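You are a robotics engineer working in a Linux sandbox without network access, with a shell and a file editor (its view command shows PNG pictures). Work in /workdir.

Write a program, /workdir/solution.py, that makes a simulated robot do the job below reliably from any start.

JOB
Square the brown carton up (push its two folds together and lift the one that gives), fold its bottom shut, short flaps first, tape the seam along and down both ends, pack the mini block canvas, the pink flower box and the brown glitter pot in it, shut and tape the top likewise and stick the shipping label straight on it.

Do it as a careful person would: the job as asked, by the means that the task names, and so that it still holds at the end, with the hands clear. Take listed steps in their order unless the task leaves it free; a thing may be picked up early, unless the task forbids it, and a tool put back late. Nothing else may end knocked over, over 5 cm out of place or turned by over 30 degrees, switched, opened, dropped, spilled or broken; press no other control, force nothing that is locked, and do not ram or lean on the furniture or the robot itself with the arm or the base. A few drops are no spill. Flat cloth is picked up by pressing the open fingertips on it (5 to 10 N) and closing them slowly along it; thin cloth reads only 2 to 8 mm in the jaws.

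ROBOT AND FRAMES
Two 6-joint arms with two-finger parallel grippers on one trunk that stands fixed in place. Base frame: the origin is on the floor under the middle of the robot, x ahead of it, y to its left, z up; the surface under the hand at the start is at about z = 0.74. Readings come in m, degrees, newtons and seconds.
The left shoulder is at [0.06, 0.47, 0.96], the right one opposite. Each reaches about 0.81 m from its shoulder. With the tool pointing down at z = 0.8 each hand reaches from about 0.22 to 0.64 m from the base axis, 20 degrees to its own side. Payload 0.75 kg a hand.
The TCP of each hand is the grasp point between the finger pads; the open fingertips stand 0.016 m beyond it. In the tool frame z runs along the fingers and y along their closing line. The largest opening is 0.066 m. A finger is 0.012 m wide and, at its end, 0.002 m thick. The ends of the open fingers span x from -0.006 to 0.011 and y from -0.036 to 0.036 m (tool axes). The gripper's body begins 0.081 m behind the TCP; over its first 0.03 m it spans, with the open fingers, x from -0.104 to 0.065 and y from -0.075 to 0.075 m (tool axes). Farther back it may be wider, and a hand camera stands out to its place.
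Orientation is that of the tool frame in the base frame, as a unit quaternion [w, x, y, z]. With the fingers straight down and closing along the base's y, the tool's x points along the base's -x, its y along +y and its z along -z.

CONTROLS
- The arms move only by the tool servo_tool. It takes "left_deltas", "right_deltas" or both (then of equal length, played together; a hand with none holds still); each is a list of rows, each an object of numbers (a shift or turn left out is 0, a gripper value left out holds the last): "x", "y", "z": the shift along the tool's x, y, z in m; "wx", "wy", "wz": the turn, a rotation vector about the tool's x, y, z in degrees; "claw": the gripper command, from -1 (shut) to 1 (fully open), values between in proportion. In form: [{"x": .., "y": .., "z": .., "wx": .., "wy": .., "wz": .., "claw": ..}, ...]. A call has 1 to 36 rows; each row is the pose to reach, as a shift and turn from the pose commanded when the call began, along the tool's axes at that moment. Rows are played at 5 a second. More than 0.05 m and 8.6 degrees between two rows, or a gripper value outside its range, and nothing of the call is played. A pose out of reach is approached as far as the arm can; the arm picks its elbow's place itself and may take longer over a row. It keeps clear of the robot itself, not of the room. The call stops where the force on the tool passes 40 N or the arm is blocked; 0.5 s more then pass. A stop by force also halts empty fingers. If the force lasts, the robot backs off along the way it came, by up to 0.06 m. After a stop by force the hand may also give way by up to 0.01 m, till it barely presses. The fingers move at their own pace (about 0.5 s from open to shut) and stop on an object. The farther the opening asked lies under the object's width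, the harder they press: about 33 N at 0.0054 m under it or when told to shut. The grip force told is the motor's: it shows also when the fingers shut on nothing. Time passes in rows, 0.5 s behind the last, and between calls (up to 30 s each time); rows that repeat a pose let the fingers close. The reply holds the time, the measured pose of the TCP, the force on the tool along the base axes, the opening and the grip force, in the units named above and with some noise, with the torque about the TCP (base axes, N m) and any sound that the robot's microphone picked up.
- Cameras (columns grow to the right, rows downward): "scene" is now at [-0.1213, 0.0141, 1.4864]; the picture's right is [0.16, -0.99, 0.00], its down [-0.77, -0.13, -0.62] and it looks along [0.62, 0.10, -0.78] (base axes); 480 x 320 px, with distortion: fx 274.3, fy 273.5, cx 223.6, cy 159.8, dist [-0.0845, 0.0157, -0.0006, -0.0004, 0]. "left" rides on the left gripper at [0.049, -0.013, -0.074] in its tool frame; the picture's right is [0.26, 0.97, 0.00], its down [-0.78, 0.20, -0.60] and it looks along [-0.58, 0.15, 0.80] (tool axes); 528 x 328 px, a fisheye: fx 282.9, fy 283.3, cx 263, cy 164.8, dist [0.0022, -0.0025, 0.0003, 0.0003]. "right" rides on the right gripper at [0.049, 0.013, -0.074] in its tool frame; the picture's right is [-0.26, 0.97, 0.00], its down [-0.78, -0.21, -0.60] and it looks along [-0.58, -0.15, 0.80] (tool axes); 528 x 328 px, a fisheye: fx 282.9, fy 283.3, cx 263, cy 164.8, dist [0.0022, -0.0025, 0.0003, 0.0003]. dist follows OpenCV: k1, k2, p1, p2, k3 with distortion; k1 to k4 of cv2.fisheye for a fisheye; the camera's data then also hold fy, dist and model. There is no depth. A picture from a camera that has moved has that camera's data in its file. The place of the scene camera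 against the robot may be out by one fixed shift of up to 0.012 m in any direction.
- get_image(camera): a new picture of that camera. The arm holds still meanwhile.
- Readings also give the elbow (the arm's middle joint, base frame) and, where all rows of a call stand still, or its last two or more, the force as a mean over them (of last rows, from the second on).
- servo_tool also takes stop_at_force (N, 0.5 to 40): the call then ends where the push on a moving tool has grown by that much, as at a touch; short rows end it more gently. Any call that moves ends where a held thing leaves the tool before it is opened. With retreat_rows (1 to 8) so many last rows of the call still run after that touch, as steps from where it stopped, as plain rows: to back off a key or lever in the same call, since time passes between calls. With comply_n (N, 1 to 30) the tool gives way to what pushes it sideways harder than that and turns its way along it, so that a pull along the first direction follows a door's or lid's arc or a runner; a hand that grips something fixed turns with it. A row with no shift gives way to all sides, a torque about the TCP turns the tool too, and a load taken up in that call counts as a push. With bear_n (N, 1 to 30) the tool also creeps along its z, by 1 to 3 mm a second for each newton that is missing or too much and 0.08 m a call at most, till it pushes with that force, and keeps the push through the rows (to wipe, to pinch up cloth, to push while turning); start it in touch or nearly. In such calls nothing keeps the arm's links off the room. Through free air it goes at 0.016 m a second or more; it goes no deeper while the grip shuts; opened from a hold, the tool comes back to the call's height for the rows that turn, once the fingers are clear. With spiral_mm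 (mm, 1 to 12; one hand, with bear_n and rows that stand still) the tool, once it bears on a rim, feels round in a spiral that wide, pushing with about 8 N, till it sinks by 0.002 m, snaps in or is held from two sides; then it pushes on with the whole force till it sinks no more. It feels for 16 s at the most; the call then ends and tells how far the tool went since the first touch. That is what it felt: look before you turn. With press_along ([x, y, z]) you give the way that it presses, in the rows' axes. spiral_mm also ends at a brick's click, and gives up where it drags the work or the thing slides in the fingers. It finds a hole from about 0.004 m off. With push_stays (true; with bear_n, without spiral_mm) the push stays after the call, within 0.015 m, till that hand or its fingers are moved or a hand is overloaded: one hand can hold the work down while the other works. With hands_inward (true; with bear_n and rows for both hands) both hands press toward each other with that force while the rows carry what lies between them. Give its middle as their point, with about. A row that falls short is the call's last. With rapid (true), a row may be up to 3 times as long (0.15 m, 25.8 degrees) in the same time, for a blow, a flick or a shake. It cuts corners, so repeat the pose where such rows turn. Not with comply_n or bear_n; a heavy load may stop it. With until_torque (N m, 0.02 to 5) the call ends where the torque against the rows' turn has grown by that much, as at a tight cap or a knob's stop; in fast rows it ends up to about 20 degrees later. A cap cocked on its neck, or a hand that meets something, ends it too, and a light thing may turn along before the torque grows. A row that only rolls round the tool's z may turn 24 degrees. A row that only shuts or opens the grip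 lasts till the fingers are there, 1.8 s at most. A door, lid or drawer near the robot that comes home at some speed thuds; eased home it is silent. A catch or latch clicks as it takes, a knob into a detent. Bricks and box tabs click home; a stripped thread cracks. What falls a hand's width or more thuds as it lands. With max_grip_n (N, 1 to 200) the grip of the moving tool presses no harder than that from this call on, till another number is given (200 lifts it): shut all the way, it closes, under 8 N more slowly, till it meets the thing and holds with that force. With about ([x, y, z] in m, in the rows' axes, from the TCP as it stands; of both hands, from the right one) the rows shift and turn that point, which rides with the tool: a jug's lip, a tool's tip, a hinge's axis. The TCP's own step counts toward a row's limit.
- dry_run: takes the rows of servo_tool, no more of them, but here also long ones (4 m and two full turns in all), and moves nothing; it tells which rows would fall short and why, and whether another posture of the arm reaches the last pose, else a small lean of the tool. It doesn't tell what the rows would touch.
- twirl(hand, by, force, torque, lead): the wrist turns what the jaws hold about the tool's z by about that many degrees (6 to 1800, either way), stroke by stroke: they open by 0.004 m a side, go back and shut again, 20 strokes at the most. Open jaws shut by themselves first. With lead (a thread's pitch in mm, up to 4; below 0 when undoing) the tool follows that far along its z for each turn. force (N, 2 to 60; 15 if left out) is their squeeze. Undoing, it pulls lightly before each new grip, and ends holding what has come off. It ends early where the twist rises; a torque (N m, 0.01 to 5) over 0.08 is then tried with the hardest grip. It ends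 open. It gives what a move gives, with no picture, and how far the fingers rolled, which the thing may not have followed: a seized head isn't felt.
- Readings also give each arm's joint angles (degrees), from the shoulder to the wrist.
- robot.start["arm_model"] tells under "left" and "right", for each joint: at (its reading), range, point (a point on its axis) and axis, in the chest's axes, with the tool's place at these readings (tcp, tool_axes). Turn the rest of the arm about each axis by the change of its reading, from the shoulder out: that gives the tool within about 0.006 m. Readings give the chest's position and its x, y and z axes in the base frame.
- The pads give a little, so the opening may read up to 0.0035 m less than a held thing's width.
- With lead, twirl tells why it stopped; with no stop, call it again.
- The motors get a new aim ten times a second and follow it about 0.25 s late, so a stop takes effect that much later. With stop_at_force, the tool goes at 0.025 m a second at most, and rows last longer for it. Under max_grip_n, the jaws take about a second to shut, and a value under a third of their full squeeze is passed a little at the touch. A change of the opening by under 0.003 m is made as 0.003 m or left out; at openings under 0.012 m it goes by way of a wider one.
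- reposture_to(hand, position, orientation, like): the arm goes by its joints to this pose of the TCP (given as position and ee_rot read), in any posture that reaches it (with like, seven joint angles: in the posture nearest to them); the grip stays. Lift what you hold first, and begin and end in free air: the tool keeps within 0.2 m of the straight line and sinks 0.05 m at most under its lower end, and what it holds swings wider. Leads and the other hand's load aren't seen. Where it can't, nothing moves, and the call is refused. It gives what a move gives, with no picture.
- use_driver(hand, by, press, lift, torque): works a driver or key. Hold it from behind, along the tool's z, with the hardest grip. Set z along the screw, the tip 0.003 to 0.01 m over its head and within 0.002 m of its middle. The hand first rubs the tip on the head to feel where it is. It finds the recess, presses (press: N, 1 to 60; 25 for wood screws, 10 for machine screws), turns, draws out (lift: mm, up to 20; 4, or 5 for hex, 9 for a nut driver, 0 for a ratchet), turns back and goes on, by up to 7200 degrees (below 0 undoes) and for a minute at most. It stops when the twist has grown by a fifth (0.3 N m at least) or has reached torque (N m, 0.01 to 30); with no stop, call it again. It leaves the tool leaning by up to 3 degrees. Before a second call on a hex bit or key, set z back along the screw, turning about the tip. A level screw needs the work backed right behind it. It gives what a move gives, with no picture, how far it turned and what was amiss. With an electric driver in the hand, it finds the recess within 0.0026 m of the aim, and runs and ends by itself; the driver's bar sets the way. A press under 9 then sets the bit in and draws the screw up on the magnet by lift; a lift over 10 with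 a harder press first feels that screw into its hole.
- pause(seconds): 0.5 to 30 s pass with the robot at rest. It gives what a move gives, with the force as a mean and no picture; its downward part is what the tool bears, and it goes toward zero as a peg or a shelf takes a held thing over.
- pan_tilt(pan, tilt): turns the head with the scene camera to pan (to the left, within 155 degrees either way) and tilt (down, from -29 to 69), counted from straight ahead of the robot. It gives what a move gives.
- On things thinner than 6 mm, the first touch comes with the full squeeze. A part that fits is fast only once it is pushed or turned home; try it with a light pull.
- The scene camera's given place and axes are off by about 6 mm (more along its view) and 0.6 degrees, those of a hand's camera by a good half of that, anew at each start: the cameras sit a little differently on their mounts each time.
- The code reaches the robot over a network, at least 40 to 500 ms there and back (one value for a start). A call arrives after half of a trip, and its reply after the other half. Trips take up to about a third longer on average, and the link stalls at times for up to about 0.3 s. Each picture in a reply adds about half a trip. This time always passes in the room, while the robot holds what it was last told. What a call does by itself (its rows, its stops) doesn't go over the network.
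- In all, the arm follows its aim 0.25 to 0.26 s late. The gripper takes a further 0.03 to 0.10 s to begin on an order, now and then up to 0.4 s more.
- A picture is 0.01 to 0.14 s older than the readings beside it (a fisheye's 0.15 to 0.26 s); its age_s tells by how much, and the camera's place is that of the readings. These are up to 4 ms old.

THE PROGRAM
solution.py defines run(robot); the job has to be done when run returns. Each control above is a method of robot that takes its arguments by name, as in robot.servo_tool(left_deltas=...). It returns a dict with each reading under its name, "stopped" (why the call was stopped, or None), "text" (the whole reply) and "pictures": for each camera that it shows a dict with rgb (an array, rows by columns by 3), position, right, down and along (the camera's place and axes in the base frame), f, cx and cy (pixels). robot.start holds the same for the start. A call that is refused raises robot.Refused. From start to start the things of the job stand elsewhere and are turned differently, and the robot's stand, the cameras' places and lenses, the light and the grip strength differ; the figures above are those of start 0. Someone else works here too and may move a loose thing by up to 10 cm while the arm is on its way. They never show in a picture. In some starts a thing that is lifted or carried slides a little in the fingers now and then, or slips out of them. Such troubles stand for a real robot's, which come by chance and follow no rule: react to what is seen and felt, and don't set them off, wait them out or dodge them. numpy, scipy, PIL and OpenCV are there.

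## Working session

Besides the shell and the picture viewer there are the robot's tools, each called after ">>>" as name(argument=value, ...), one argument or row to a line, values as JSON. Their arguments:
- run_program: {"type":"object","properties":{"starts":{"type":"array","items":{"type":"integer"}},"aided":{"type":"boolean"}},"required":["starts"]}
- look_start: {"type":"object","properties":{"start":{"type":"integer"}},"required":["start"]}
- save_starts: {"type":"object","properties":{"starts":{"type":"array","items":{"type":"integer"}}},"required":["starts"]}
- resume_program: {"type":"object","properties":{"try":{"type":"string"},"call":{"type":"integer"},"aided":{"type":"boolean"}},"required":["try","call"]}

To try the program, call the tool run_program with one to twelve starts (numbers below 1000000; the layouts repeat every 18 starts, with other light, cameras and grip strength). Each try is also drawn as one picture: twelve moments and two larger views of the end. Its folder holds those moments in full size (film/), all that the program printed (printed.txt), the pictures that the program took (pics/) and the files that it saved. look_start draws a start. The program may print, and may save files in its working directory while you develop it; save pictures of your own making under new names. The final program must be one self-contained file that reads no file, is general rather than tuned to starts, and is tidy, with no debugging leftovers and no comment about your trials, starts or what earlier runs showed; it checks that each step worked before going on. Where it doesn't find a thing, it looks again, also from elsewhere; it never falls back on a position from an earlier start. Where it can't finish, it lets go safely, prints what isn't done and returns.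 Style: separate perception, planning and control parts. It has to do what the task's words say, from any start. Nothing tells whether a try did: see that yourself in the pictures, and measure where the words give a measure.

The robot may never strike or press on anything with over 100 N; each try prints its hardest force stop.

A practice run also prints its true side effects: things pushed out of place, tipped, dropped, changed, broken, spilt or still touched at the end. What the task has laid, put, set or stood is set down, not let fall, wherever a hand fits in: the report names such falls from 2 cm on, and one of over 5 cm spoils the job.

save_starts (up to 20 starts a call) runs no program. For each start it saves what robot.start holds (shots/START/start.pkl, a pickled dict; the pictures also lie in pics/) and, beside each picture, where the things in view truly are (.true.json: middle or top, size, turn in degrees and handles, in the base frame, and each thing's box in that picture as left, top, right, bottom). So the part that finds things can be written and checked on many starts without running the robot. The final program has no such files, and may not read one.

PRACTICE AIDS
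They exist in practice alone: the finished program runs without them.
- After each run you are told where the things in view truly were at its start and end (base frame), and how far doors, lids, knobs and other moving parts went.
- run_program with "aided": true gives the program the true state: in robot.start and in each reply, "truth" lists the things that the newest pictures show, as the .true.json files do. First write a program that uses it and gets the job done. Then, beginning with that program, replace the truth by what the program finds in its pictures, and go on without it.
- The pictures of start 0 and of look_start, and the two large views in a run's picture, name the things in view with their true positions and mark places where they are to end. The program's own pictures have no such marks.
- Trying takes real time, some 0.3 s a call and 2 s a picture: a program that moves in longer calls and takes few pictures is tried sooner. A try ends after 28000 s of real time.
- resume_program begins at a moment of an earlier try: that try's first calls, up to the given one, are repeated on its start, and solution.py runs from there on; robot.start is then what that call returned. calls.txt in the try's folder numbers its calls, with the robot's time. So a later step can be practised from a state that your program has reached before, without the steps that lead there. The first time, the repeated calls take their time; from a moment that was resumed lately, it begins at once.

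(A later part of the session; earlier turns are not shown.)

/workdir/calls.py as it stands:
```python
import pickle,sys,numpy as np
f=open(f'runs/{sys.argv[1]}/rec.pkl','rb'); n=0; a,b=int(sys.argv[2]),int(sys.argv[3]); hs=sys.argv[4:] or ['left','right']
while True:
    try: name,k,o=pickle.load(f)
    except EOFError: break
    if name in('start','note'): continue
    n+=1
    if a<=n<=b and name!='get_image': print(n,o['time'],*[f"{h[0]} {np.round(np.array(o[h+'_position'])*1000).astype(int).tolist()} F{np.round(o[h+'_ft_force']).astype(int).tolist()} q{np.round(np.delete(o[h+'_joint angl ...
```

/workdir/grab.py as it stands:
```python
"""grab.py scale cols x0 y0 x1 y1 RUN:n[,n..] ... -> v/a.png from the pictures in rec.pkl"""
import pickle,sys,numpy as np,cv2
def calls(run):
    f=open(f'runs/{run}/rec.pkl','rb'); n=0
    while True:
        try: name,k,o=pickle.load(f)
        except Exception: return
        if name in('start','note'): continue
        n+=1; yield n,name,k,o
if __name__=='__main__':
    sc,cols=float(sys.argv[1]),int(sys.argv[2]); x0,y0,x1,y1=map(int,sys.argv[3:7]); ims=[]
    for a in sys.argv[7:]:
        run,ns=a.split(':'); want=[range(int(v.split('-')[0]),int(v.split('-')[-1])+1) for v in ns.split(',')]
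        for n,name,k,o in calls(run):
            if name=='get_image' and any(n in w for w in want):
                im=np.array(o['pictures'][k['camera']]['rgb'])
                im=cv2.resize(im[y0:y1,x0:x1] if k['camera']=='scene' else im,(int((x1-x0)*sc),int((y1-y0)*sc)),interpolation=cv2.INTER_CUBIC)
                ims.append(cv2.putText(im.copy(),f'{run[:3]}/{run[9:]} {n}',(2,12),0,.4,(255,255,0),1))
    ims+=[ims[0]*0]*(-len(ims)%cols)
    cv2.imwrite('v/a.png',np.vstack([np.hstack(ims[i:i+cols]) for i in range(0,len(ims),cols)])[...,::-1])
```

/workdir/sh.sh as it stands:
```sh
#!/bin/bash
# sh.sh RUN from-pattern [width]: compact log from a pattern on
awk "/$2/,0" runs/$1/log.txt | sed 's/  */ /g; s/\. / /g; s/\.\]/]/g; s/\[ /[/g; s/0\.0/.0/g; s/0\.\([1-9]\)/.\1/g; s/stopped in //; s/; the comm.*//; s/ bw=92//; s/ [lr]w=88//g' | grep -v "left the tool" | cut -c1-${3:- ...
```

>>> run_program(
  starts=[8,12,17,29,27,22],
  aided=true,
)

```text
start 8: the program ran to its end; ended at 1562 s after 767 calls; force stops 0; side effects: none; picture: runs/111_start8/film.png
truly, at the start (base frame, m): brown carton middle [0.398, -0.131, 0.742], turned -56.0 degrees; mini block canvas middle [0.378, 0.075, 0.757], turned 105.0 degrees; brown carton inside top [0.357, -0.159, 0.823], turned -56.0 degrees; pink flower box middle [0.366, 0.199, 0.757], turned 122.0 degrees; brown glitter pot middle [0.486, 0.058, 0.76], turned -24.0 degrees; shipping label middle [0.595, 0.144, 0.815], turned -64.0 degrees; brown carton left top flap middle [0.458, -0.055, 0.748], turned to 0.0 degrees (shut 90.0, open 0.0); brown carton left bottom flap middle [0.305, -0.158, 0.748], turned to 0.0 degrees (shut 90.0, open 0.0); brown carton left wall middle [0.382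, -0.106, 0.748], turned to 2.0 degrees (shut 90.0, open 0.0); brown carton front bottom flap middle [0.318, -0.185, 0.742], turned to 0.0 degrees (shut 90.0, open 0.0); brown carton front top flap middle [0.478, -0.078, 0.742], turned to 0.0 degrees (shut 90.0, open 0.0); brown carton back bottom flap middle [0.407, -0.318, 0.751], turned to 0.0 degrees (shut 90.0, open 0.0); label feeder middle [0.618, 0.155, 0.777], turned -64.0 degrees; brown carton back wall middle [0.487, -0.264, 0.751], turned to 178.0 degrees (shut 90.0, open 0.0); brown carton back top flap middle [0.567, -0.211, 0.751], turned to 0.0 degrees (shut 90.0, open 0.0)
truly, at the end (base frame, m): brown carton middle [0.464, -0.168, 0.797], turned -68.0 degrees; shipping label middle [0.356, -0.205, 0.855], turned -159.0 degrees; red tape gun middle [0.464, -0.477, 0.769], turned 8.0 degrees; brown carton right top flap middle [0.416, -0.268, 0.846], turned to 94.9 degrees (shut 90.0, open 0.0); brown carton right wall middle [0.432, -0.305, 0.797], turned to 87.6 degrees (shut 90.0, open 0.0); brown carton back top flap middle [0.353, -0.22, 0.853], turned to 90.3 degrees (shut 90.0, open 0.0); brown carton back wall middle [0.316, -0.235, 0.797], turned to 92.4 degrees (shut 90.0, open 0.0); brown carton front top flap middle [0.427, -0.183, 0.853], turned to 90.5 degrees (shut 90.0, open 0.0); brown carton left top flap middle [0.364, -0.135, 0.843], turned to 98.7 degrees (shut 90.0, open 0.0); label feeder middle [0.618, 0.155, 0.777], turned -64.0 degrees
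truly, parts that move: brown carton left top flap turns from 90 (shut) to 0 (open) degrees: 0 at the start, 0 to 169.6 on the way, 98.7 at the end; brown carton left bottom flap turns from 90 (shut) to 0 (open) degrees: 0 at the start, 0 to 169.3 on the way, 89.8 at the end; brown carton left wall turns from 90 (shut) to 0 (open) degrees: 2 at the start, 2 to 135 on the way, 87.6 at the end; brown carton front bottom flap turns from 90 (shut) to 0 (open) degrees: 0 at the start, -0.7 to 90.6 on the way, 90 at the end; brown carton front top flap turns from 90 (shut) to 0 (open) degrees: 0 at the start, -2.4 to 90.5 on the way, 90.5 at the end; brown carton back bottom flap turns from 90 (shut) to 0 (open) degrees: 0 at the start, -0.9 to 90.5 on the way, 90.1 at the end; brown carton back wall turns from 90 (shut) to 0 (open) degrees: 178 at the start, 45 to 178 on the way, 92.4 at the end; brown carton back top flap turns from 90 (shut) to 0 (open) degrees: 0 at the start, -1.8 to 90.4 on the way, 90.3 at the end
trouble: a short flap does not stay folded
trouble: a short flap does not stay folded

start 12: the program ran to its end; ended at 825 s after 490 calls; force stops 0; side effects: none; picture: runs/111_start12/film.png
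truly, at the start (base frame, m): mini block canvas middle [0.37, -0.049, 0.757], turned 175.0 degrees; brown carton inside top [0.493, -0.187, 0.823], turned -101.0 degrees; pink flower box middle [0.458, 0.131, 0.757], turned -13.0 degrees; brown glitter pot middle [0.517, -0.002, 0.76], turned -61.0 degrees; shipping label middle [0.627, 0.058, 0.815], turned -76.0 degrees; brown carton back bottom flap middle [0.416, -0.334, 0.751], turned to 0.0 degrees (shut 90.0, open 0.0); brown carton back wall middle [0.51, -0.353, 0.751], turned to 178.0 degrees (shut 90.0, open 0.0); brown carton front bottom flap middle [0.447, -0.178, 0.742], turned to 0.0 degrees (shut 90.0, open 0.0); brown carton left bottom flap middle [0.457, -0.149, 0.748], turned to 0.0 degrees (shut 90.0, open 0.0); brown carton left wall middle [0.547, -0.167, 0.748], turned to 2.0 degrees (shut 90.0, open 0.0); brown carton back top flap middle [0.605, -0.372, 0.751], turned to 0.0 degrees (shut 90.0, open 0.0); label feeder middle [0.653, 0.064, 0.777], turned -76.0 degrees; red tape gun middle [0.524, -0.553, 0.769], turned 24.0 degrees; brown carton front top flap middle [0.636, -0.215, 0.742], turned to 0.0 degrees (shut 90.0, open 0.0); brown carton left top flap middle [0.638, -0.185, 0.748], turned to 0.0 degrees (shut 90.0, open 0.0)
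truly, at the end (base frame, m): brown carton middle [0.343, -0.29, 0.876], turned -79.0 degrees; mini block canvas middle [0.419, 0.278, 0.757], turned -110.0 degrees; brown carton inside top [0.423, -0.274, 0.926], turned -79.0 degrees; pink flower box middle [0.458, 0.131, 0.757], turned -13.0 degrees; brown glitter pot middle [0.342, 0.197, 0.76], turned -51.0 degrees; shipping label middle [0.627, 0.058, 0.815], turned -76.0 degrees; brown carton right bottom flap middle [0.439, -0.347, 0.925], turned to 94.5 degrees (shut 90.0, open 0.0); brown carton right wall middle [0.446, -0.387, 0.876], turned to 87.6 degrees (shut 90.0, open 0.0); brown carton front bottom flap middle [0.382, -0.282, 0.932], turned to 90.3 degrees (shut 90.0, open 0.0); brown carton back bottom flap middle [0.464, -0.272, 0.932], turned to 90.4 degrees (shut 90.0, open 0.0); brown carton right top flap middle [0.445, -0.387, 0.784], turned to -0.0 degrees (shut 90.0, open 0.0); brown carton front top flap middle [0.343, -0.29, 0.78], turned to 0.9 degrees (shut 90.0, open 0.0); brown carton left bottom flap middle [0.408, -0.208, 0.925], turned to 94.2 degrees (shut 90.0, open 0.0); brown carton back wall middle [0.504, -0.264, 0.876], turned to 92.4 degrees (shut 90.0, open 0.0); red tape gun middle [0.526, -0.556, 0.769], turned 23.0 degrees; brown carton left wall middle [0.401, -0.168, 0.876], turned to 87.6 degrees (shut 90.0, open 0.0)
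truly, parts that move: brown carton back bottom flap turns from 90 (shut) to 0 (open) degrees: 0 at the start, -1.5 to 90.4 on the way, 90.4 at the end; brown carton back wall turns from 90 (shut) to 0 (open) degrees: 178 at the start, 45 to 178 on the way, 92.4 at the end; brown carton front bottom flap turns from 90 (shut) to 0 (open) degrees: 0 at the start, -1.1 to 90.4 on the way, 90.3 at the end; brown carton left bottom flap turns from 90 (shut) to 0 (open) degrees: 0 at the start, 0 to 172 on the way, 94.2 at the end; brown carton left wall turns from 90 (shut) to 0 (open) degrees: 2 at the start, 2 to 135 on the way, 87.6 at the end; brown carton back top flap turns from 90 (shut) to 0 (open) degrees: 0 at the start, -0.4 to 2.3 on the way, 0.9 at the end; brown carton front top flap turns from 90 (shut) to 0 (open) degrees: 0 at the start, -0.5 to 1.3 on the way, 0.9 at the end; brown carton left top flap turns from 90 (shut) to 0 (open) degrees: 0 at the start, 0 to 0 on the way, 0 at the end
trouble: the tape gun has slipped in the hand
trouble: the tape gun has slipped in the hand
trouble: the tape gun has slipped in the hand
GAVE UP tape

start 17: the program ran to its end; ended at 732 s after 404 calls; force stops 1, the hardest at 40 N; side effects: none; picture: runs/111_start17/film.png
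truly, at the start (base frame, m): brown carton middle [0.435, -0.09, 0.742], turned -90.0 degrees; mini block canvas middle [0.448, 0.184, 0.757], turned 164.0 degrees; brown carton inside top [0.385, -0.09, 0.823], turned -90.0 degrees; pink flower box middle [0.35, 0.2, 0.757], turned -94.0 degrees; brown glitter pot middle [0.315, 0.11, 0.76], turned 0.0 degrees; shipping label middle [0.545, 0.175, 0.815], turned -90.0 degrees; brown carton front bottom flap middle [0.339, -0.09, 0.742], turned to 0.0 degrees (shut 90.0, open 0.0); brown carton left bottom flap middle [0.343, -0.06, 0.748], turned to 0.0 degrees (shut 90.0, open 0.0); brown carton back bottom flap middle [0.339, -0.25, 0.751], turned to 0.0 degrees (shut 90.0, open 0.0); label feeder middle [0.571, 0.175, 0.777], turned -90.0 degrees; brown carton left wall middle [0.435, -0.06, 0.748], turned to 2.0 degrees (shut 90.0, open 0.0); brown carton back wall middle [0.435, -0.25, 0.751], turned to 178.0 degrees (shut 90.0, open 0.0); brown carton left top flap middle [0.527, -0.06, 0.748], turned to 0.0 degrees (shut 90.0, open 0.0); brown carton front top flap middle [0.531, -0.09, 0.742], turned to 0.0 degrees (shut 90.0, open 0.0); brown carton back top flap middle [0.531, -0.25, 0.751], turned to 0.0 degrees (shut 90.0, open 0.0)
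truly, at the end (base frame, m): brown carton middle [0.29, -0.316, 0.853], turned 44.0 degrees; mini block canvas middle [0.448, 0.184, 0.757], turned 164.0 degrees; brown carton inside top [0.384, -0.295, 0.857], turned 44.0 degrees; pink flower box middle [0.35, 0.2, 0.757], turned -94.0 degrees; brown glitter pot middle [0.315, 0.11, 0.76], turned 0.0 degrees; shipping label middle [0.545, 0.175, 0.815], turned -90.0 degrees; brown carton left bottom flap middle [0.38, -0.298, 0.925], turned to 93.2 degrees (shut 90.0, open 0.0); brown carton front bottom flap middle [0.358, -0.328, 0.855], turned to 90.3 degrees (shut 90.0, open 0.0); brown carton left wall middle [0.346, -0.262, 0.965], turned to 87.6 degrees (shut 90.0, open 0.0); brown carton back bottom flap middle [0.417, -0.271, 0.852], turned to 90.3 degrees (shut 90.0, open 0.0); red tape gun middle [0.46, -0.524, 0.769], turned 1.0 degrees; brown carton left top flap middle [0.282, -0.196, 0.964], turned to 1.6 degrees (shut 90.0, open 0.0); brown carton front top flap middle [0.225, -0.246, 0.853], turned to 2.2 degrees (shut 90.0, open 0.0); brown carton back wall middle [0.408, -0.202, 0.854], turned to 92.4 degrees (shut 90.0, open 0.0); brown carton right wall middle [0.353, -0.256, 0.742], turned to 87.6 degrees (shut 90.0, open 0.0); label feeder middle [0.571, 0.175, 0.777], turned -90.0 degrees
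truly, parts that move: brown carton front bottom flap turns from 90 (shut) to 0 (open) degrees: 0 at the start, -0.2 to 90.5 on the way, 90.3 at the end; brown carton left bottom flap turns from 90 (shut) to 0 (open) degrees: 0 at the start, 0 to 163.9 on the way, 93.2 at the end; brown carton back bottom flap turns from 90 (shut) to 0 (open) degrees: 0 at the start, -1.1 to 90.4 on the way, 90.3 at the end; brown carton left wall turns from 90 (shut) to 0 (open) degrees: 2 at the start, 2 to 135 on the way, 87.6 at the end; brown carton back wall turns from 90 (shut) to 0 (open) degrees: 178 at the start, 45 to 178 on the way, 92.4 at the end; brown carton left top flap turns from 90 (shut) to 0 (open) degrees: 0 at the start, 0 to 6 on the way, 1.6 at the end; brown carton front top flap turns from 90 (shut) to 0 (open) degrees: 0 at the start, -1.6 to 2.3 on the way, 2.2 at the end; brown carton back top flap turns from 90 (shut) to 0 (open) degrees: 0 at the start, -1.4 to 3.4 on the way, -1.4 at the end
trouble: the tape gun has slipped in the hand
trouble: the tape gun has slipped in the hand
trouble: the long flaps do not go down
GAVE UP tape

start 29: the program ran to its end; ended at 1345 s after 663 calls; force stops 0; side effects: none; picture: runs/111_start29/film.png
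truly, at the start (base frame, m): brown carton middle [0.385, -0.14, 0.742], turned -90.0 degrees; mini block canvas middle [0.359, 0.153, 0.757], turned -93.0 degrees; brown carton inside top [0.335, -0.14, 0.823], turned -90.0 degrees; pink flower box middle [0.273, 0.181, 0.757], turned 6.0 degrees; brown glitter pot middle [0.399, 0.065, 0.76], turned -119.0 degrees; shipping label middle [0.495, 0.125, 0.815], turned -90.0 degrees; label feeder middle [0.521, 0.125, 0.777], turned -90.0 degrees; brown carton left bottom flap middle [0.293, -0.11, 0.748], turned to 0.0 degrees (shut 90.0, open 0.0); brown carton left wall middle [0.385, -0.11, 0.748], turned to 2.0 degrees (shut 90.0, open 0.0); brown carton front bottom flap middle [0.289, -0.14, 0.742], turned to 0.0 degrees (shut 90.0, open 0.0); brown carton left top flap middle [0.477, -0.11, 0.748], turned to 0.0 degrees (shut 90.0, open 0.0); brown carton back bottom flap middle [0.289, -0.3, 0.751], turned to 0.0 degrees (shut 90.0, open 0.0); brown carton front top flap middle [0.481, -0.14, 0.742], turned to 0.0 degrees (shut 90.0, open 0.0); brown carton back wall middle [0.385, -0.3, 0.751], turned to 178.0 degrees (shut 90.0, open 0.0); brown carton back top flap middle [0.481, -0.3, 0.751], turned to 0.0 degrees (shut 90.0, open 0.0)
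truly, at the end (base frame, m): brown carton middle [0.457, -0.178, 0.797], turned -68.0 degrees; shipping label middle [0.348, -0.217, 0.855], turned -157.0 degrees; red tape gun middle [0.431, -0.569, 0.769], turned 12.0 degrees; brown carton right top flap middle [0.408, -0.277, 0.845], turned to 95.5 degrees (shut 90.0, open 0.0); brown carton right wall middle [0.423, -0.314, 0.797], turned to 88.6 degrees (shut 90.0, open 0.0); brown carton back top flap middle [0.344, -0.227, 0.853], turned to 90.4 degrees (shut 90.0, open 0.0); brown carton back wall middle [0.307, -0.242, 0.797], turned to 91.4 degrees (shut 90.0, open 0.0); label feeder middle [0.521, 0.125, 0.777], turned -90.0 degrees; brown carton front top flap middle [0.419, -0.193, 0.853], turned to 90.5 degrees (shut 90.0, open 0.0); brown carton left top flap middle [0.356, -0.143, 0.845], turned to 95.8 degrees (shut 90.0, open 0.0); brown carton left wall middle [0.34, -0.106, 0.797], turned to 88.6 degrees (shut 90.0, open 0.0)
truly, parts that move: brown carton left bottom flap turns from 90 (shut) to 0 (open) degrees: 0 at the start, 0 to 164.7 on the way, 89.7 at the end; brown carton left wall turns from 90 (shut) to 0 (open) degrees: 2 at the start, 2 to 135 on the way, 88.6 at the end; brown carton front bottom flap turns from 90 (shut) to 0 (open) degrees: 0 at the start, -0.6 to 90.5 on the way, 90 at the end; brown carton left top flap turns from 90 (shut) to 0 (open) degrees: 0 at the start, 0 to 164 on the way, 95.8 at the end; brown carton back bottom flap turns from 90 (shut) to 0 (open) degrees: 0 at the start, -1.4 to 90.6 on the way, 90 at the end; brown carton front top flap turns from 90 (shut) to 0 (open) degrees: 0 at the start, -1.5 to 90.5 on the way, 90.5 at the end; brown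 carton back wall turns from 90 (shut) to 0 (open) degrees: 178 at the start, 45 to 178 on the way, 91.4 at the end; brown carton back top flap turns from 90 (shut) to 0 (open) degrees: 0 at the start, -1.8 to 90.5 on the way, 90.4 at the end

start 27: the program ran to its end; ended at 700 s after 410 calls; force stops 0; side effects: none; picture: runs/111_start27/film.png
truly, at the start (base frame, m): brown carton middle [0.435, -0.09, 0.742], turned -90.0 degrees; mini block canvas middle [0.35, 0.1, 0.757], turned -87.0 degrees; brown carton inside top [0.385, -0.09, 0.823], turned -90.0 degrees; pink flower box middle [0.408, 0.21, 0.757], turned -159.0 degrees; brown glitter pot middle [0.517, 0.065, 0.76], turned 143.0 degrees; shipping label middle [0.545, 0.175, 0.815], turned -90.0 degrees; brown carton left bottom flap middle [0.343, -0.06, 0.748], turned to 0.0 degrees (shut 90.0, open 0.0); brown carton front bottom flap middle [0.339, -0.09, 0.742], turned to 0.0 degrees (shut 90.0, open 0.0); brown carton back bottom flap middle [0.339, -0.25, 0.751], turned to 0.0 degrees (shut 90.0, open 0.0); brown carton left wall middle [0.435, -0.06, 0.748], turned to 2.0 degrees (shut 90.0, open 0.0); label feeder middle [0.571, 0.175, 0.777], turned -90.0 degrees; brown carton back wall middle [0.435, -0.25, 0.751], turned to 178.0 degrees (shut 90.0, open 0.0); brown carton left top flap middle [0.527, -0.06, 0.748], turned to 0.0 degrees (shut 90.0, open 0.0); brown carton front top flap middle [0.531, -0.09, 0.742], turned to 0.0 degrees (shut 90.0, open 0.0); brown carton back top flap middle [0.531, -0.25, 0.751], turned to 0.0 degrees (shut 90.0, open 0.0)
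truly, at the end (base frame, m): brown carton middle [0.257, -0.282, 0.876], turned -110.0 degrees; mini block canvas middle [0.4, 0.09, 0.757], turned -88.0 degrees; brown carton inside top [0.334, -0.31, 0.926], turned -110.0 degrees; pink flower box middle [0.408, 0.21, 0.757], turned -159.0 degrees; brown glitter pot middle [0.517, 0.065, 0.76], turned 143.0 degrees; shipping label middle [0.545, 0.175, 0.815], turned -90.0 degrees; brown carton right bottom flap middle [0.309, -0.381, 0.924], turned to 95.9 degrees (shut 90.0, open 0.0); brown carton right wall middle [0.294, -0.418, 0.876], turned to 87.6 degrees (shut 90.0, open 0.0); brown carton back bottom flap middle [0.37, -0.331, 0.932], turned to 90.4 degrees (shut 90.0, open 0.0); brown carton front bottom flap middle [0.295, -0.296, 0.932], turned to 90.3 degrees (shut 90.0, open 0.0); brown carton back wall middle [0.408, -0.345, 0.876], turned to 92.4 degrees (shut 90.0, open 0.0); brown carton right top flap middle [0.294, -0.418, 0.784], turned to 0.0 degrees (shut 90.0, open 0.0); brown carton left bottom flap middle [0.356, -0.246, 0.925], turned to 94.7 degrees (shut 90.0, open 0.0); brown carton back top flap middle [0.407, -0.344, 0.78], turned to 1.0 degrees (shut 90.0, open 0.0); red tape gun middle [0.461, -0.519, 0.769], turned 7.0 degrees; brown carton left wall middle [0.371, -0.208, 0.876], turned to 87.6 degrees (shut 90.0, open 0.0)
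truly, parts that move: brown carton left bottom flap turns from 90 (shut) to 0 (open) degrees: 0 at the start, 0 to 164.7 on the way, 94.7 at the end; brown carton front bottom flap turns from 90 (shut) to 0 (open) degrees: 0 at the start, -0.2 to 90.4 on the way, 90.3 at the end; brown carton back bottom flap turns from 90 (shut) to 0 (open) degrees: 0 at the start, -0.9 to 90.5 on the way, 90.4 at the end; brown carton left wall turns from 90 (shut) to 0 (open) degrees: 2 at the start, 2 to 135 on the way, 87.6 at the end; brown carton back wall turns from 90 (shut) to 0 (open) degrees: 178 at the start, 45 to 178 on the way, 92.4 at the end; brown carton left top flap turns from 90 (shut) to 0 (open) degrees: 0 at the start, 0 to 0 on the way, -0 at the end; brown carton front top flap turns from 90 (shut) to 0 (open) degrees: 0 at the start, 0 to 2.4 on the way, 1.3 at the end; brown carton back top flap turns from 90 (shut) to 0 (open) degrees: 0 at the start, -0.1 to 2.8 on the way, 1 at the end
trouble: the tape gun has slipped in the hand
trouble: the tape gun has slipped in the hand
trouble: the tape gun has slipped in the hand
GAVE UP tape

start 22: the program ran to its end; ended at 1666 s after 944 calls; force stops 0; side effects: none; picture: runs/111_start22/film.png
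truly, at the start (base frame, m): mini block canvas middle [0.368, -0.006, 0.757], turned -172.0 degrees; brown carton inside top [0.435, -0.19, 0.823], turned -90.0 degrees; pink flower box middle [0.5, 0.171, 0.757], turned -3.0 degrees; brown glitter pot middle [0.449, -0.041, 0.76], turned 13.0 degrees; shipping label middle [0.595, 0.075, 0.815], turned -90.0 degrees; brown carton left bottom flap middle [0.393, -0.16, 0.748], turned to 0.0 degrees (shut 90.0, open 0.0); brown carton front bottom flap middle [0.389, -0.19, 0.742], turned to 0.0 degrees (shut 90.0, open 0.0); label feeder middle [0.621, 0.075, 0.777], turned -90.0 degrees; brown carton left wall middle [0.485, -0.16, 0.748], turned to 2.0 degrees (shut 90.0, open 0.0); brown carton back bottom flap middle [0.389, -0.35, 0.751], turned to 0.0 degrees (shut 90.0, open 0.0); brown carton back wall middle [0.485, -0.35, 0.751], turned to 178.0 degrees (shut 90.0, open 0.0); brown carton left top flap middle [0.577, -0.16, 0.748], turned to 0.0 degrees (shut 90.0, open 0.0); brown carton front top flap middle [0.581, -0.19, 0.742], turned to 0.0 degrees (shut 90.0, open 0.0)
truly, at the end (base frame, m): brown carton middle [0.422, -0.181, 0.797], turned -50.0 degrees; shipping label middle [0.337, -0.243, 0.855], turned -138.0 degrees; brown carton right top flap middle [0.405, -0.288, 0.846], turned to 94.5 degrees (shut 90.0, open 0.0); brown carton back top flap middle [0.328, -0.26, 0.853], turned to 90.5 degrees (shut 90.0, open 0.0); brown carton right wall middle [0.431, -0.319, 0.797], turned to 89.9 degrees (shut 90.0, open 0.0); brown carton back wall middle [0.297, -0.286, 0.797], turned to 90.1 degrees (shut 90.0, open 0.0); brown carton front top flap middle [0.39, -0.207, 0.853], turned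 to 90.6 degrees (shut 90.0, open 0.0); red tape gun middle [0.519, -0.613, 0.769], turned 7.0 degrees; brown carton left top flap middle [0.313, -0.179, 0.846], turned to 95.1 degrees (shut 90.0, open 0.0); brown carton left wall middle [0.287, -0.148, 0.797], turned to 89.9 degrees (shut 90.0, open 0.0); label feeder middle [0.621, 0.075, 0.777], turned -90.0 degrees
truly, parts that move: brown carton left bottom flap turns from 90 (shut) to 0 (open) degrees: 0 at the start, 0 to 167.3 on the way, 89.9 at the end; brown carton front bottom flap turns from 90 (shut) to 0 (open) degrees: 0 at the start, -0.2 to 90.8 on the way, 90.1 at the end; brown carton left wall turns from 90 (shut) to 0 (open) degrees: 2 at the start, 2 to 135 on the way, 89.9 at the end; brown carton back bottom flap turns from 90 (shut) to 0 (open) degrees: 0 at the start, -0.5 to 90.8 on the way, 90.1 at the end; brown carton back wall turns from 90 (shut) to 0 (open) degrees: 178 at the start, 45 to 178 on the way, 90.1 at the end; brown carton left top flap turns from 90 (shut) to 0 (open) degrees: 0 at the start, 0 to 162.1 on the way, 95.1 at the end; brown carton front top flap turns from 90 (shut) to 0 (open) degrees: 0 at the start, -0.5 to 90.6 on the way, 90.6 at the end; brown carton back top flap turns from 90 (shut) to 0 (open) degrees: 0 at the start, -1.8 to 90.6 on the way, 90.5 at the end
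trouble: the tape gun has slipped in the hand
trouble: the tape gun has slipped in the hand
trouble: the left hand does not get to [ 0.22 -0.25  0.97]
```

```bash
cd /workdir && cat > tl.sh <<'E'
#!/bin/bash
# compact tape log
for r in "$@"; do echo $r; ./sh.sh $r "== tape" 200 | grep -E "^ roll |^ tape \[|TP|^== tape|TROUBLE" | awk '/^==/{print $2; next} /TROUBLE/{print buf; print; buf=""; next} /TP/{sub(/.*roller /,""); sub(/ tilt.*/,""); buf=buf $0; next} /tape \[/{c++; sub(/ tape /,""); t=t $0; if(c%3==0) {print buf; print "     " t; buf="";t=""}; next} /\[-\.15 /{next} {sub(/.*-> \[/,""); sub(/\] \[[^]]*\]/,""); buf=buf "|" $0}' | sed 's/  */ /g;s/, rip/r/g;s/rip/r/g;s/snap/S/g;s/ |/|/g'; done
E
./tl.sh 111_start12 111_start27 111_start29 111_start8
```

```text
111_start12
tape
|-83 1 35|n4 d2[-77 9 33]|-123 -4 -52|-114 -1 -52 r|-111 -0 -50|-103 2 -39|-102 3 -27 r|-101 3 -15 r[-122 3 -17]|-60 4 12 rr|n4 d1[-63 7 11]|26 -1 11 rr|n2 d4[19 5 10]|94 -6 8 rr|n2 d5[87 -0 9]|144 -6 9 g0p0 r|122 -5 -16 g11p0 r[130 1 -30]|122 -5 -16 g16p2|122 -5 -20 g21p4|122 -4 -28 g24p6|123 -4 -39 g29p8 r|125 -4 -44 g29p10|125 -5 -51 g32p10 [129 2 -57]
TROUBLE n=303 t=517 the tape gun has slipped in the hand
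|-83 2 38|n5 d2[-76 9 36]|-125 -6 -55|-115 -1 -53|-114 -0 -52|-107 1 -38 r|-104 2 -26 r|-103 3 -14 r[-122 4 -17]|-61 4 13 rr|n3 d1[-65 6 11]|25 0 11 rr|n3 d4[21 5 10]|94 -4 8 rr|n5 d9[88 3 10]|143 -10 9 g0p0 r|118 -7 -14 g16p0 [132 -10 -35]|119 -7 -14 g24p5|121 -5 -19 g32p9 r|125 -6 -29 g34p12|124 -7 -35 g37p12 r|125 -7 -44 g37p13|125 -7 -51 g39p13 [131 -15 -63]
TROUBLE n=390 t=658 the tape gun has slipped in the hand
|-82 3 38|n7 d4[-73 9 36]|-124 -8 -52|-114 -3 -50|-110 -2 -48|-102 -0 -36 r|-102 -1 -26 r|-101 0 -14 r[-121 3 -15]|-59 -2 12 rr|n-0 d-0[-65 3 11]|26 -1 11 rr|n4 d4[22 4 10]|96 -6 8 rr|n4 d8[89 2 9]|142 -10 10 g0p0 r|119 -7 -13 g16p0 [132 -8 -34]|119 -6 -13 g26p4 r|122 -5 -18 g32p9|125 -7 -28 g32p11|124 -8 -34 g34p11 r|125 -7 -42 g37p12|125 -8 -48 g37p12 [131 -14 -62]
TROUBLE n=477 t=799 the tape gun has slipped in the hand
111_start27
tape
|-84 2 37|n6 d4[-75 10 34]|-126 -3 -51|-117 -3 -52|-113 -3 -52|-106 1 -38 r|-103 1 -25|-102 1 -14 r[-120 4 -14]|-61 3 13 rr|n3 d3[-61 8 11]|25 -2 11 rr|n5 d8[21 3 10]|93 -7 10 rr|n0 d8[89 -3 10]|144 -9 9 g1p0 r|121 -6 -16 g12p0 r[130 -13 -36]|120 -7 -15 g20p3|120 -7 -20 g30p6 r|124 -6 -29 g32p10|124 -5 -38 g33p11|125 -6 -43 g35p12|125 -7 -49 g35p12 [130 -18 -65]
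TROUBLE n=248 t=437 the tape gun has slipped in the hand
|-85 -1 36|n2 d-0[-76 6 33]|-126 -1 -51|-117 1 -52|-113 2 -52|-107 3 -38 r|-104 5 -27|-104 3 -14 r[-122 7 -15]|-62 7 13 rr|n8 d4[-61 13 11]|24 -4 12 rr|n1 d5[21 1 10]|91 -5 9 rr|n2 d6[88 -0 9]|144 -9 8 g1p0 r|120 -6 -15 g12p0 r[130 -11 -39]|117 -6 -14 g24p3|121 -5 -22 g30p9 r|125 -5 -31 g32p11|124 -5 -40 g35p12|125 -5 -46 g35p13|124 -6 -53 g38p13 [131 -15 -73]
TROUBLE n=318 t=546 the tape gun has slipped in the hand
|-83 3 39|n8 d5[-76 11 33]|-125 -6 -52|-114 -3 -52|-111 -4 -52|-106 -0 -39|-103 -0 -26 r|-102 -1 -15 r[-120 2 -15]|-60 -1 10 rr|n1 d2[-70 4 10]|26 -3 8 rrr|n2 d4[15 4 10]|94 -5 6 rr|n1 d4[84 3 9]|144 -7 10 g3p0 r|118 -4 -17 g9p0 [131 -6 -43]|117 -4 -15 g22p4|120 -2 -21 g30p10 r|125 -2 -31 g32p13|125 -1 -38 g33p14|124 -3 -45 g35p14|125 -4 -52 g36p15 [132 -10 -70]
TROUBLE n=388 t=657 the tape gun has slipped in the hand
111_start29
tape
|-84 1 39|n8 d5[-78 8 35]|-126 -8 -53|-121 -4 -51 r|-118 -3 -51|-115 0 -36 r|-115 1 -25|-114 1 -13 r[-121 3 -15]|-56 1 13 rr|n-1 d-0[-57 2 11]|27 2 12 rr|n2 d2[24 3 10]|93 -3 10 rr|n-1 d2[89 -1 10]|144 -0 10 g0p0 r|129 -2 -13 g10p0 r[131 -6 -24]|129 -2 -13 g10p0|128 -2 -19 g12p0 r|127 -2 -25 g12p0|127 -2 -32 g12p0 r|127 -2 -40 g15p0|127 -2 -47 g15p0 [131 -8 -60]|n-3 d-5[131 -8 -60]|137 12 -46 g15p0|126 8 -14 g15p0 r[131 1 -26]|126 8 -14 g15p0|126 8 -15 g17p0|125 8 -25 g17p0|124 7 -33 g17p0 r|125 7 -42 g17p1|124 6 -49 g20p1 [132 -1 -64]|116 5 -47 g24p1|115 5 -45 g27p1 S[135 -4 -58]|-120 8 62 
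 [67 64 62 63 62 62 61 62 62 62 63][70 61 41 32 28 28 29 27 26 0 1 0][85 78 53 58 51 53 55 52 1 -2 -2 0]
tape2
|-82 2 38|n4 d2[-72 6 36]|-127 -6 -54|-120 -4 -54 r|-119 -5 -54|-115 -5 -42|-112 -3 -29 r|-111 0 -16 r[-120 2 -16]|-57 2 12 rr|n1 d-1[-55 3 11]|31 1 10 rrr|n-2 d-2[30 -1 10]|96 1 8 rr|n-3 d-5[95 -0 9]|144 2 8 g0p0 r|130 3 -15 g3p0 r[130 2 -18]|130 3 -15 g3p0|129 2 -16 g3p0|127 1 -25 g5p0 r|126 1 -33 g8p0|126 1 -42 g8p0 r|126 2 -48 g8p0 [131 -0 -55]|n-2 d-11[129 -0 -54]|139 14 -46 g8p0|126 8 -16 g8p0 r[132 3 -24]|126 8 -16 g8p0|126 8 -18 g8p0 r|125 8 -24 g8p0|125 9 -33 g10p0|125 9 -41 g10p0 r|125 9 -49 g10p1 [132 4 -57]|112 11 -45 g22p1 Sr, Sr[135 -6 -59]|-119 11 61 S[-108 10 58]
 [65 65 65 61 62 62 61 61 60 61 62][55 54 48 29 28 27 28 28 27 25 24 22][74 71 43 45 44 45 42 44 37 38 37 36]
111_start8
tape
|-83 -2 37|n-2 d-3[-71 2 33]|-138 0 -52 r|-118 3 -53|-116 3 -51|-112 4 -40|-106 5 -27 r|-105 5 -15 r[-122 7 -13]|-60 7 13 rr|n3 d-4[-49 8 11]|23 4 12 rrr|n0 d-4[26 4 11]|92 2 10 rr|n-1 d-5[93 -1 9]|142 3 9 g0p0 r|114 6 -14 g3p0 [131 -1 -31]|114 8 -14 g17p6|120 8 -20 g23p12 r|124 7 -29 g27p16|125 7 -38 g27p16 r|124 6 -41 g30p16|124 6 -49 g34p17 [131 -8 -56]|n-2 d-11[131 -8 -56]|135 12 -47 g34p17|124 12 -20 g34p17 r[130 -1 -27]|125 13 -21 g34p18|124 12 -24 g34p18|124 11 -29 g37p18|124 11 -36 g37p18|124 10 -45 g37p18 r|124 11 -51 g37p18 [130 -4 -58]|120 11 -49 g44p18|119 11 -48 g44p18|119 11 -47 g44p18 S[132 -7 -56]|-120 11 61 
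 [71 66 65 65 66 66 65 65 63 64 66][64 61 48 34 29 29 31 29 22 0 2 0][84 80 67 69 67 68 70 68 67 1 0 0]
tape2
|-84 -0 35|n-2 d-2[-70 2 38]|-137 -5 -55|-114 -1 -54 r|-111 -1 -53|-107 -0 -43|-101 2 -30 r|-101 3 -18 r[-123 7 -11]|-58 4 10 rr|n-2 d-8[-48 3 12]|26 8 9 rrr|n-3 d-11[32 4 11]|95 10 8 rr|n-3 d-13[100 6 9]|143 11 8 g0p0 r|116 13 -16 g6p0 [132 3 -33]|116 12 -16 g13p6|122 14 -24 g20p12 r|124 12 -31 g20p14|125 13 -38 g20p15|125 12 -45 g23p15 r|125 12 -53 g23p16 [131 -8 -56]|n-13 d-25[132 -9 -56]|136 28 -52 g23p16|125 25 -20 g23p16 r[132 3 -22]|125 25 -21 g23p16|125 23 -22 g27p17|126 24 -27 g27p17 r|125 23 -33 g27p17|126 24 -41 g27p17|125 23 -50 g27p17 r[131 1 -50]|117 24 -47 g40p17|114 24 -46 g47p17 S[131 -2 -51]|-120 24 61 
 [67 66 64 69 65 64 64 66 64 63 63][57 43 35 34 31 31 33 32 30 26 24 24][86 69 54 53 47 44 42 42 40 34 34 32]
```

```bash
cd /workdir; ./sh.sh 111_start22 "== tape2" 120 | grep -v "^ roll\|TP\|gun slip\|choose" | tail -28; ./sh.sh 111_start8 "== fold_short" 130 | grep -B1 "TROUBLE"; grep "^==" runs/111_start8/log.txt | tr '\n' ' '
```

```text
 see n=798 carton [.383 -.204] 115 s.69 err[-7 4 2] 0 tilt0 bBf=90 btf=52 bw=90 fBf=90 ftf=48 lBf=90 ltf=95 lw=90 rtf=93
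 see n=802 pe gun [.51 -.603] 12 s.71
 see n=804 pe gun* [.518 -.605] 12 s.77 err[1 4 0] 1
 see n=812 carton [.383 -.203] 114 s.59 err[-7 4 2] 0 tilt0 btf=91 bw=90 ftf=91 lw=90
 see n=878 pe gun [.513 -.606] 7 s.72 err[-6 7 0] 0
 see n=879 carton [.383 -.205] 114 s.82 err[-7 3 2] 0 tilt0 btf=90 bw=90 ftf=91 ltf=95 lw=90
 tape [65 64 64 63 63 62 64 62 63 61 63]
 tape [71 68 70 45 42 42 38 37 36 25 21 21]
 tape [73 74 49 47 48 46 45 45 42 36 36 34]
== take_label t=1550 n=888
 see n=889 carton [.383 -.205] 115 s.82 err[-7 3 2] 0 tilt0 btf=90 bw=90 ftf=91 ltf=95 rtf=95 rw=90
 see n=890 label [.589 .076] 0 s.81 err[-6 1 0] 0
 see n=891 label [.589 .076] 0 s.81 err[-6 1 0] 0
 see n=893 label [.591 .076] 0 s.67 err[-4 1 0] 0
== stick_label t=1565 n=898
 see n=899 carton [.383 -.204] 115 s.77 err[-7 3 2] 0 tilt0 btf=90 bw=90 ftf=91 ltf=95 lw=90 rtf=95 rw=90
 see n=902 carton [.346 -.244] 139 s.50 err[-13 -10 2] 9 tilt0 btf=90 bw=90 ftf=91 ltf=95 lw=90 rtf=95 rw=90
 see n=905 carton [.352 -.231] 131 s.31 err[-8 3 2] 1 tilt0 btf=90 bw=90 ftf=91 ltf=95 lw=90 rtf=95 rw=90
 see n=908 carton [.288 -.242] 161 s.30 err[-71 -8 2] 31 tilt0 btf=90 bw=90 ftf=91 ltf=95 lw=90 rtf=95 rw=90
TROUBLE n=908 t=1586 the left hand does not get to [.22 -.25 .97]
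 see n=913 carton [.353 -.231] 131 s.77 err[-7 3 2] 0 tilt0 btf=90 bw=90 ftf=91 ltf=95 lw=90 rtf=95 rw=90
 recovered n=913
 see n=914 carton [.352 -.231] 131 s.77 err[-7 3 2] 0 tilt0 btf=90 bw=90 ftf=91 ltf=95 lw=90 rtf=95 rw=90
 see n=919 carton [.355 -.23 ] 130 s.27 err[-5 4 2] -1 tilt0 btf=90 bw=90 ftf=91 ltf=95 lw=90 rtf=95 rw=90 MISS
 see n=924 carton [.353 -.231] 131 s.77 err[-7 3 2] 0 tilt0 btf=90 bw=90 ftf=91 ltf=95 lw=90 rtf=95 rw=90
 see n=943 carton [.352 -.231] 131 s.55 err[-7 3 2] 1 tilt0 btf=90 bw=90 ftf=91 ltf=95 lw=90 rtf=94 rw=90
 see n=944 label [.33 -.239] 131 s.85 err[-7 4 3] -1
== end t=1665 n=944
 see n=217 carton [.396 -.161] 95 s.91 err[-0 -3 -1] -3 tilt0 bw=93 lBf=134 lw=87 rBf=44 rw=87
TROUBLE n=218 t=434 a short flap does not stay folded
--
 see n=260 carton [.401 -.206] 96 s.84 err[-2 -3 -1] -1 tilt0 bw=93 lBf=114 rBf=76 rw=87
TROUBLE n=261 t=523 a short flap does not stay folded
== look_round t=0 n=0 == square t=99 n=50 == turn_up_bottom t=296 n=154 == fold_short_flaps t=340 n=172 == fold_long_flaps t=547 n=276 == tape t=623 n=309 == turn_up_top t=796 n=404 == pack_canvas t=925 n=461 == pack_box t=1001 n=497 == pack_pot t=1068 n=530 == fold_short_flaps2 t=1136 n=562 == fold_long_flaps2 t=1228 n=606 == tape2 t=1308 n=639 == take_label t=1488 n=735 == stick_label t=1505 n=745 == end t=1561 n=767 
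```

```bash
cd /workdir && python3 calls.py 111_start22 897 902 | cut -c1-220; python3 grab.py 1.3 2 40 60 440 320 111_start22:899,902,905,944; ./sh.sh 111_start8 "== square" 120 | grep -v "pot\|box\|canvas" | awk '/fold_long/{exit}1'
```

```text
897 1565.2 l [424 78 908] F[5 -10 -7] q[66 34 100 -91 61 44] g0 r [325 -502 1023] F[7 0 3] q[-9 -31 128 3 62 -12] g66 
900 1572.0 l [339 -160 979] F[1 -1 4] q[67 36 78 27 -6 -110] g0 r [325 -502 1023] F[6 0 4] q[-9 -31 128 3 62 -12] g66 
901 1576.3 l [339 -160 979] F[2 -2 4] q[67 37 78 26 -7 -109] g0 r [402 -315 978] F[-8 -2 -2] q[12 -1 111 27 63 -116] g40 
== square t=99 n=50
 see n=51 carton [.439 -.202] 124 s.87 err[-4 -5 0] -0
 choose .52 [12, {'left': .155, 'right': -.07500000000000001}] 0s
 see n=79 carton [.439 -.202] 124 s.88 err[-4 -4 0] -0
 see n=82 carton [.439 -.202] 124 s.59 err[-4 -4 0] -0
 see n=88 carton [.419 -.174] 94 s.92 err[-3 -3 0] -0
 see n=89 carton [.419 -.174] 94 s.92 err[-3 -3 0] -0
 choose 1.0 [0, {'right': .0}] 0s
 see n=93 carton [.419 -.174] 94 s.92 err[-3 -3 0] -0
 see n=95 carton [.419 -.174] 94 s.82 err[-3 -3 0] -0
 see n=100 carton [.418 -.173] 94 s.92 err[-3 -3 0] -0
 see n=101 carton [.418 -.173] 94 s.92 err[-3 -3 0] -0
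 choose 1.0 [0, {'right': .0}] 0s
 see n=105 carton [.418 -.173] 94 s.92 err[-3 -3 0] -0
 see n=107 carton [.418 -.173] 94 s.82 err[-2 -3 0] -0
 see n=112 carton [.418 -.172] 94 s.92 err[-3 -3 0] -0
 see n=113 carton [.418 -.172] 94 s.92 err[-3 -3 0] -0
 choose 1.0 [0, {'right': .0}] 0s
 see n=117 carton [.418 -.172] 94 s.92 err[-3 -3 0] -0
 see n=119 carton [.419 -.172] 94 s.82 err[-3 -3 0] -0
 see n=124 carton [.419 -.171] 94 s.92 err[-3 -2 0] -0
 choose .31 [.035, array([.4 , -.06, .74])] 1s
 see n=125 carton [.418 -.171] 94 s.92 err[-3 -3 0] -0
 see n=128 carton [.419 -.172] 94 s.86 err[-3 -3 0] -0
 lift left 2.0
 lift right 1.3
 sure .51 bw=147 lw=33 rw=33
 recognised n=154 back [.398 -.188] 88 a80 err[-4 0 -1] -0 tilt3 bw=101 lw=79 rw=79
== turn_up_bottom t=296 n=154
 see n=155 carton [.398 -.188] 88 s.86 err[-4 0 -1] -0 tilt3 bw=101 lw=79 rw=79
 hug bottom suit1.0 1.0 [.385 -.185] 95 [6, 10] 1s
 see n=156 carton [.398 -.188] 88 s.86 err[-3 0 -1] -1 tilt3 bw=101 lw=79 rw=79
 see n=161 carton [.398 -.188] 88 s.82 err[-3 -0 -0] -1 tilt3 bw=101 lw=79 rw=79
 recognised n=172 bottom [.385 -.183] 95 a90 err[-5 -2 -1] 0 tilt0 bw=89 lw=91 rw=91
== fold_short_flaps t=340 n=172
 see n=173 carton [.385 -.183] 95 s.84 err[-5 -2 -1] 0 tilt0 bw=89 lw=91 rw=91
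 see n=174 carton [.385 -.183] 95 s.84 err[-5 -2 -1] 0 tilt0 bw=89 lw=91 rw=91
 !! call 175 STOP short
 see n=178 carton [.385 -.183] 95 s.78 err[-6 -2 -1] 0 tilt0 bw=89 lw=91 rw=91
 see n=184 carton [.389 -.172] 96 s.80 err[-4 -0 -1] -1 tilt0 lBf=63
 see n=185 carton [.389 -.172] 96 s.79 err[-4 -1 -1] -1 tilt0 lBf=63
 see n=188 carton [.389 -.173] 96 s.78 err[-3 -1 -1] -1 tilt0 lBf=63
 see n=194 carton [.396 -.174] 96 s.82 err[-0 -3 -1] -1 tilt0 bw=93 lBf=63 lw=87 rBf=46 rw=87
 see n=196 carton [.396 -.173] 96 s.85 err[-1 -3 -1] -1 tilt0 bw=93 lBf=63 lw=87 rBf=46 rw=87
 see n=198 carton [.396 -.173] 96 s.83 err[-1 -2 -1] -2 tilt0 bw=93 lBf=63 lw=87 rBf=46 rw=87
 see n=204 carton [.397 -.173] 95 s.83 err[-1 -2 -1] -2 tilt0 bw=93 lBf=63 lw=87 rBf=44 rw=87
 see n=206 carton [.398 -.173] 95 s.77 err[0 -2 -1] -2 tilt0 bw=93 lBf=63 lw=87 rBf=44 rw=87
 see n=217 carton [.396 -.161] 95 s.91 err[-0 -3 -1] -3 tilt0 bw=93 lBf=134 lw=87 rBf=44 rw=87
TROUBLE n=218 t=434 a short flap does not stay folded
 see n=219 carton [.396 -.161] 95 s.90 err[0 -2 -1] -3 tilt0 bw=93 lBf=134 lw=87 rBf=44 rw=87
 recovered n=219
 see n=220 carton [.396 -.161] 95 s.90 err[0 -2 -1] -3 tilt0 bw=93 lBf=134 lw=87 rBf=44 rw=87
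 see n=221 carton [.396 -.161] 95 s.90 err[1 -3 -1] -3 tilt0 bw=93 lBf=134 lw=87 rBf=44 rw=87
 see n=224 carton [.395 -.16 ] 95 s.83 err[-1 -1 -1] -3 tilt0 bw=93 lBf=134 lw=87 rBf=44 rw=87
 see n=230 carton [.395 -.147] 93 s.83 err[-1 -2 -1] -2 tilt0 bw=93 lBf=114 lw=87 rBf=44 rw=87
 see n=231 carton [.395 -.147] 93 s.83 err[-1 -3 -1] -2 tilt0 bw=93 lBf=114 lw=87 rBf=44 rw=87
 see n=234 carton [.395 -.147] 94 s.87 err[-1 -2 -1] -2 tilt0 bw=93 lBf=114 lw=87 rBf=44 rw=87
 see n=240 carton [.397 -.15 ] 95 s.88 err[-1 -3 -1] -1 tilt0 lBf=100 rBf=49
 see n=242 carton [.397 -.15 ] 95 s.90 err[-2 -3 -1] -1 tilt0 lBf=100 rBf=49
 see n=244 carton [.396 -.149] 94 s.87 err[-2 -2 -1] -2 tilt0 lBf=100 rBf=49
 see n=250 carton [.402 -.22 ] 95 s.77 err[-3 -3 -1] -1 tilt0 lBf=100 rBf=76
 see n=252 carton [.402 -.22 ] 95 s.77 err[-2 -3 -1] -1 tilt0 lBf=100 rBf=76
 see n=260 carton [.401 -.206] 96 s.84 err[-2 -3 -1] -1 tilt0 bw=93 lBf=114 rBf=76 rw=87
TROUBLE n=261 t=523 a short flap does not stay folded
 see n=262 carton [.401 -.207] 96 s.83 err[-2 -3 -1] -1 tilt0 bw=93 lBf=114 rBf=76 rw=87
 recovered n=262
 see n=263 carton [.401 -.206] 96 s.84 err[-2 -3 -1] -1 tilt0 bw=93 lBf=114 rBf=76 rw=87
 see n=264 carton [.401 -.206] 96 s.83 err[-2 -2 -1] -1 tilt0 bw=93 lBf=114 rBf=76 rw=87
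 see n=266 carton [.401 -.207] 95 s.79 err[-2 -3 -1] -1 tilt0 bw=93 lBf=114 lw=87 rBf=76 rw=87
 see n=275 carton [.402 -.212] 95 s.83 err[-2 -2 -1] -1 tilt0 lBf=102 rBf=102
```

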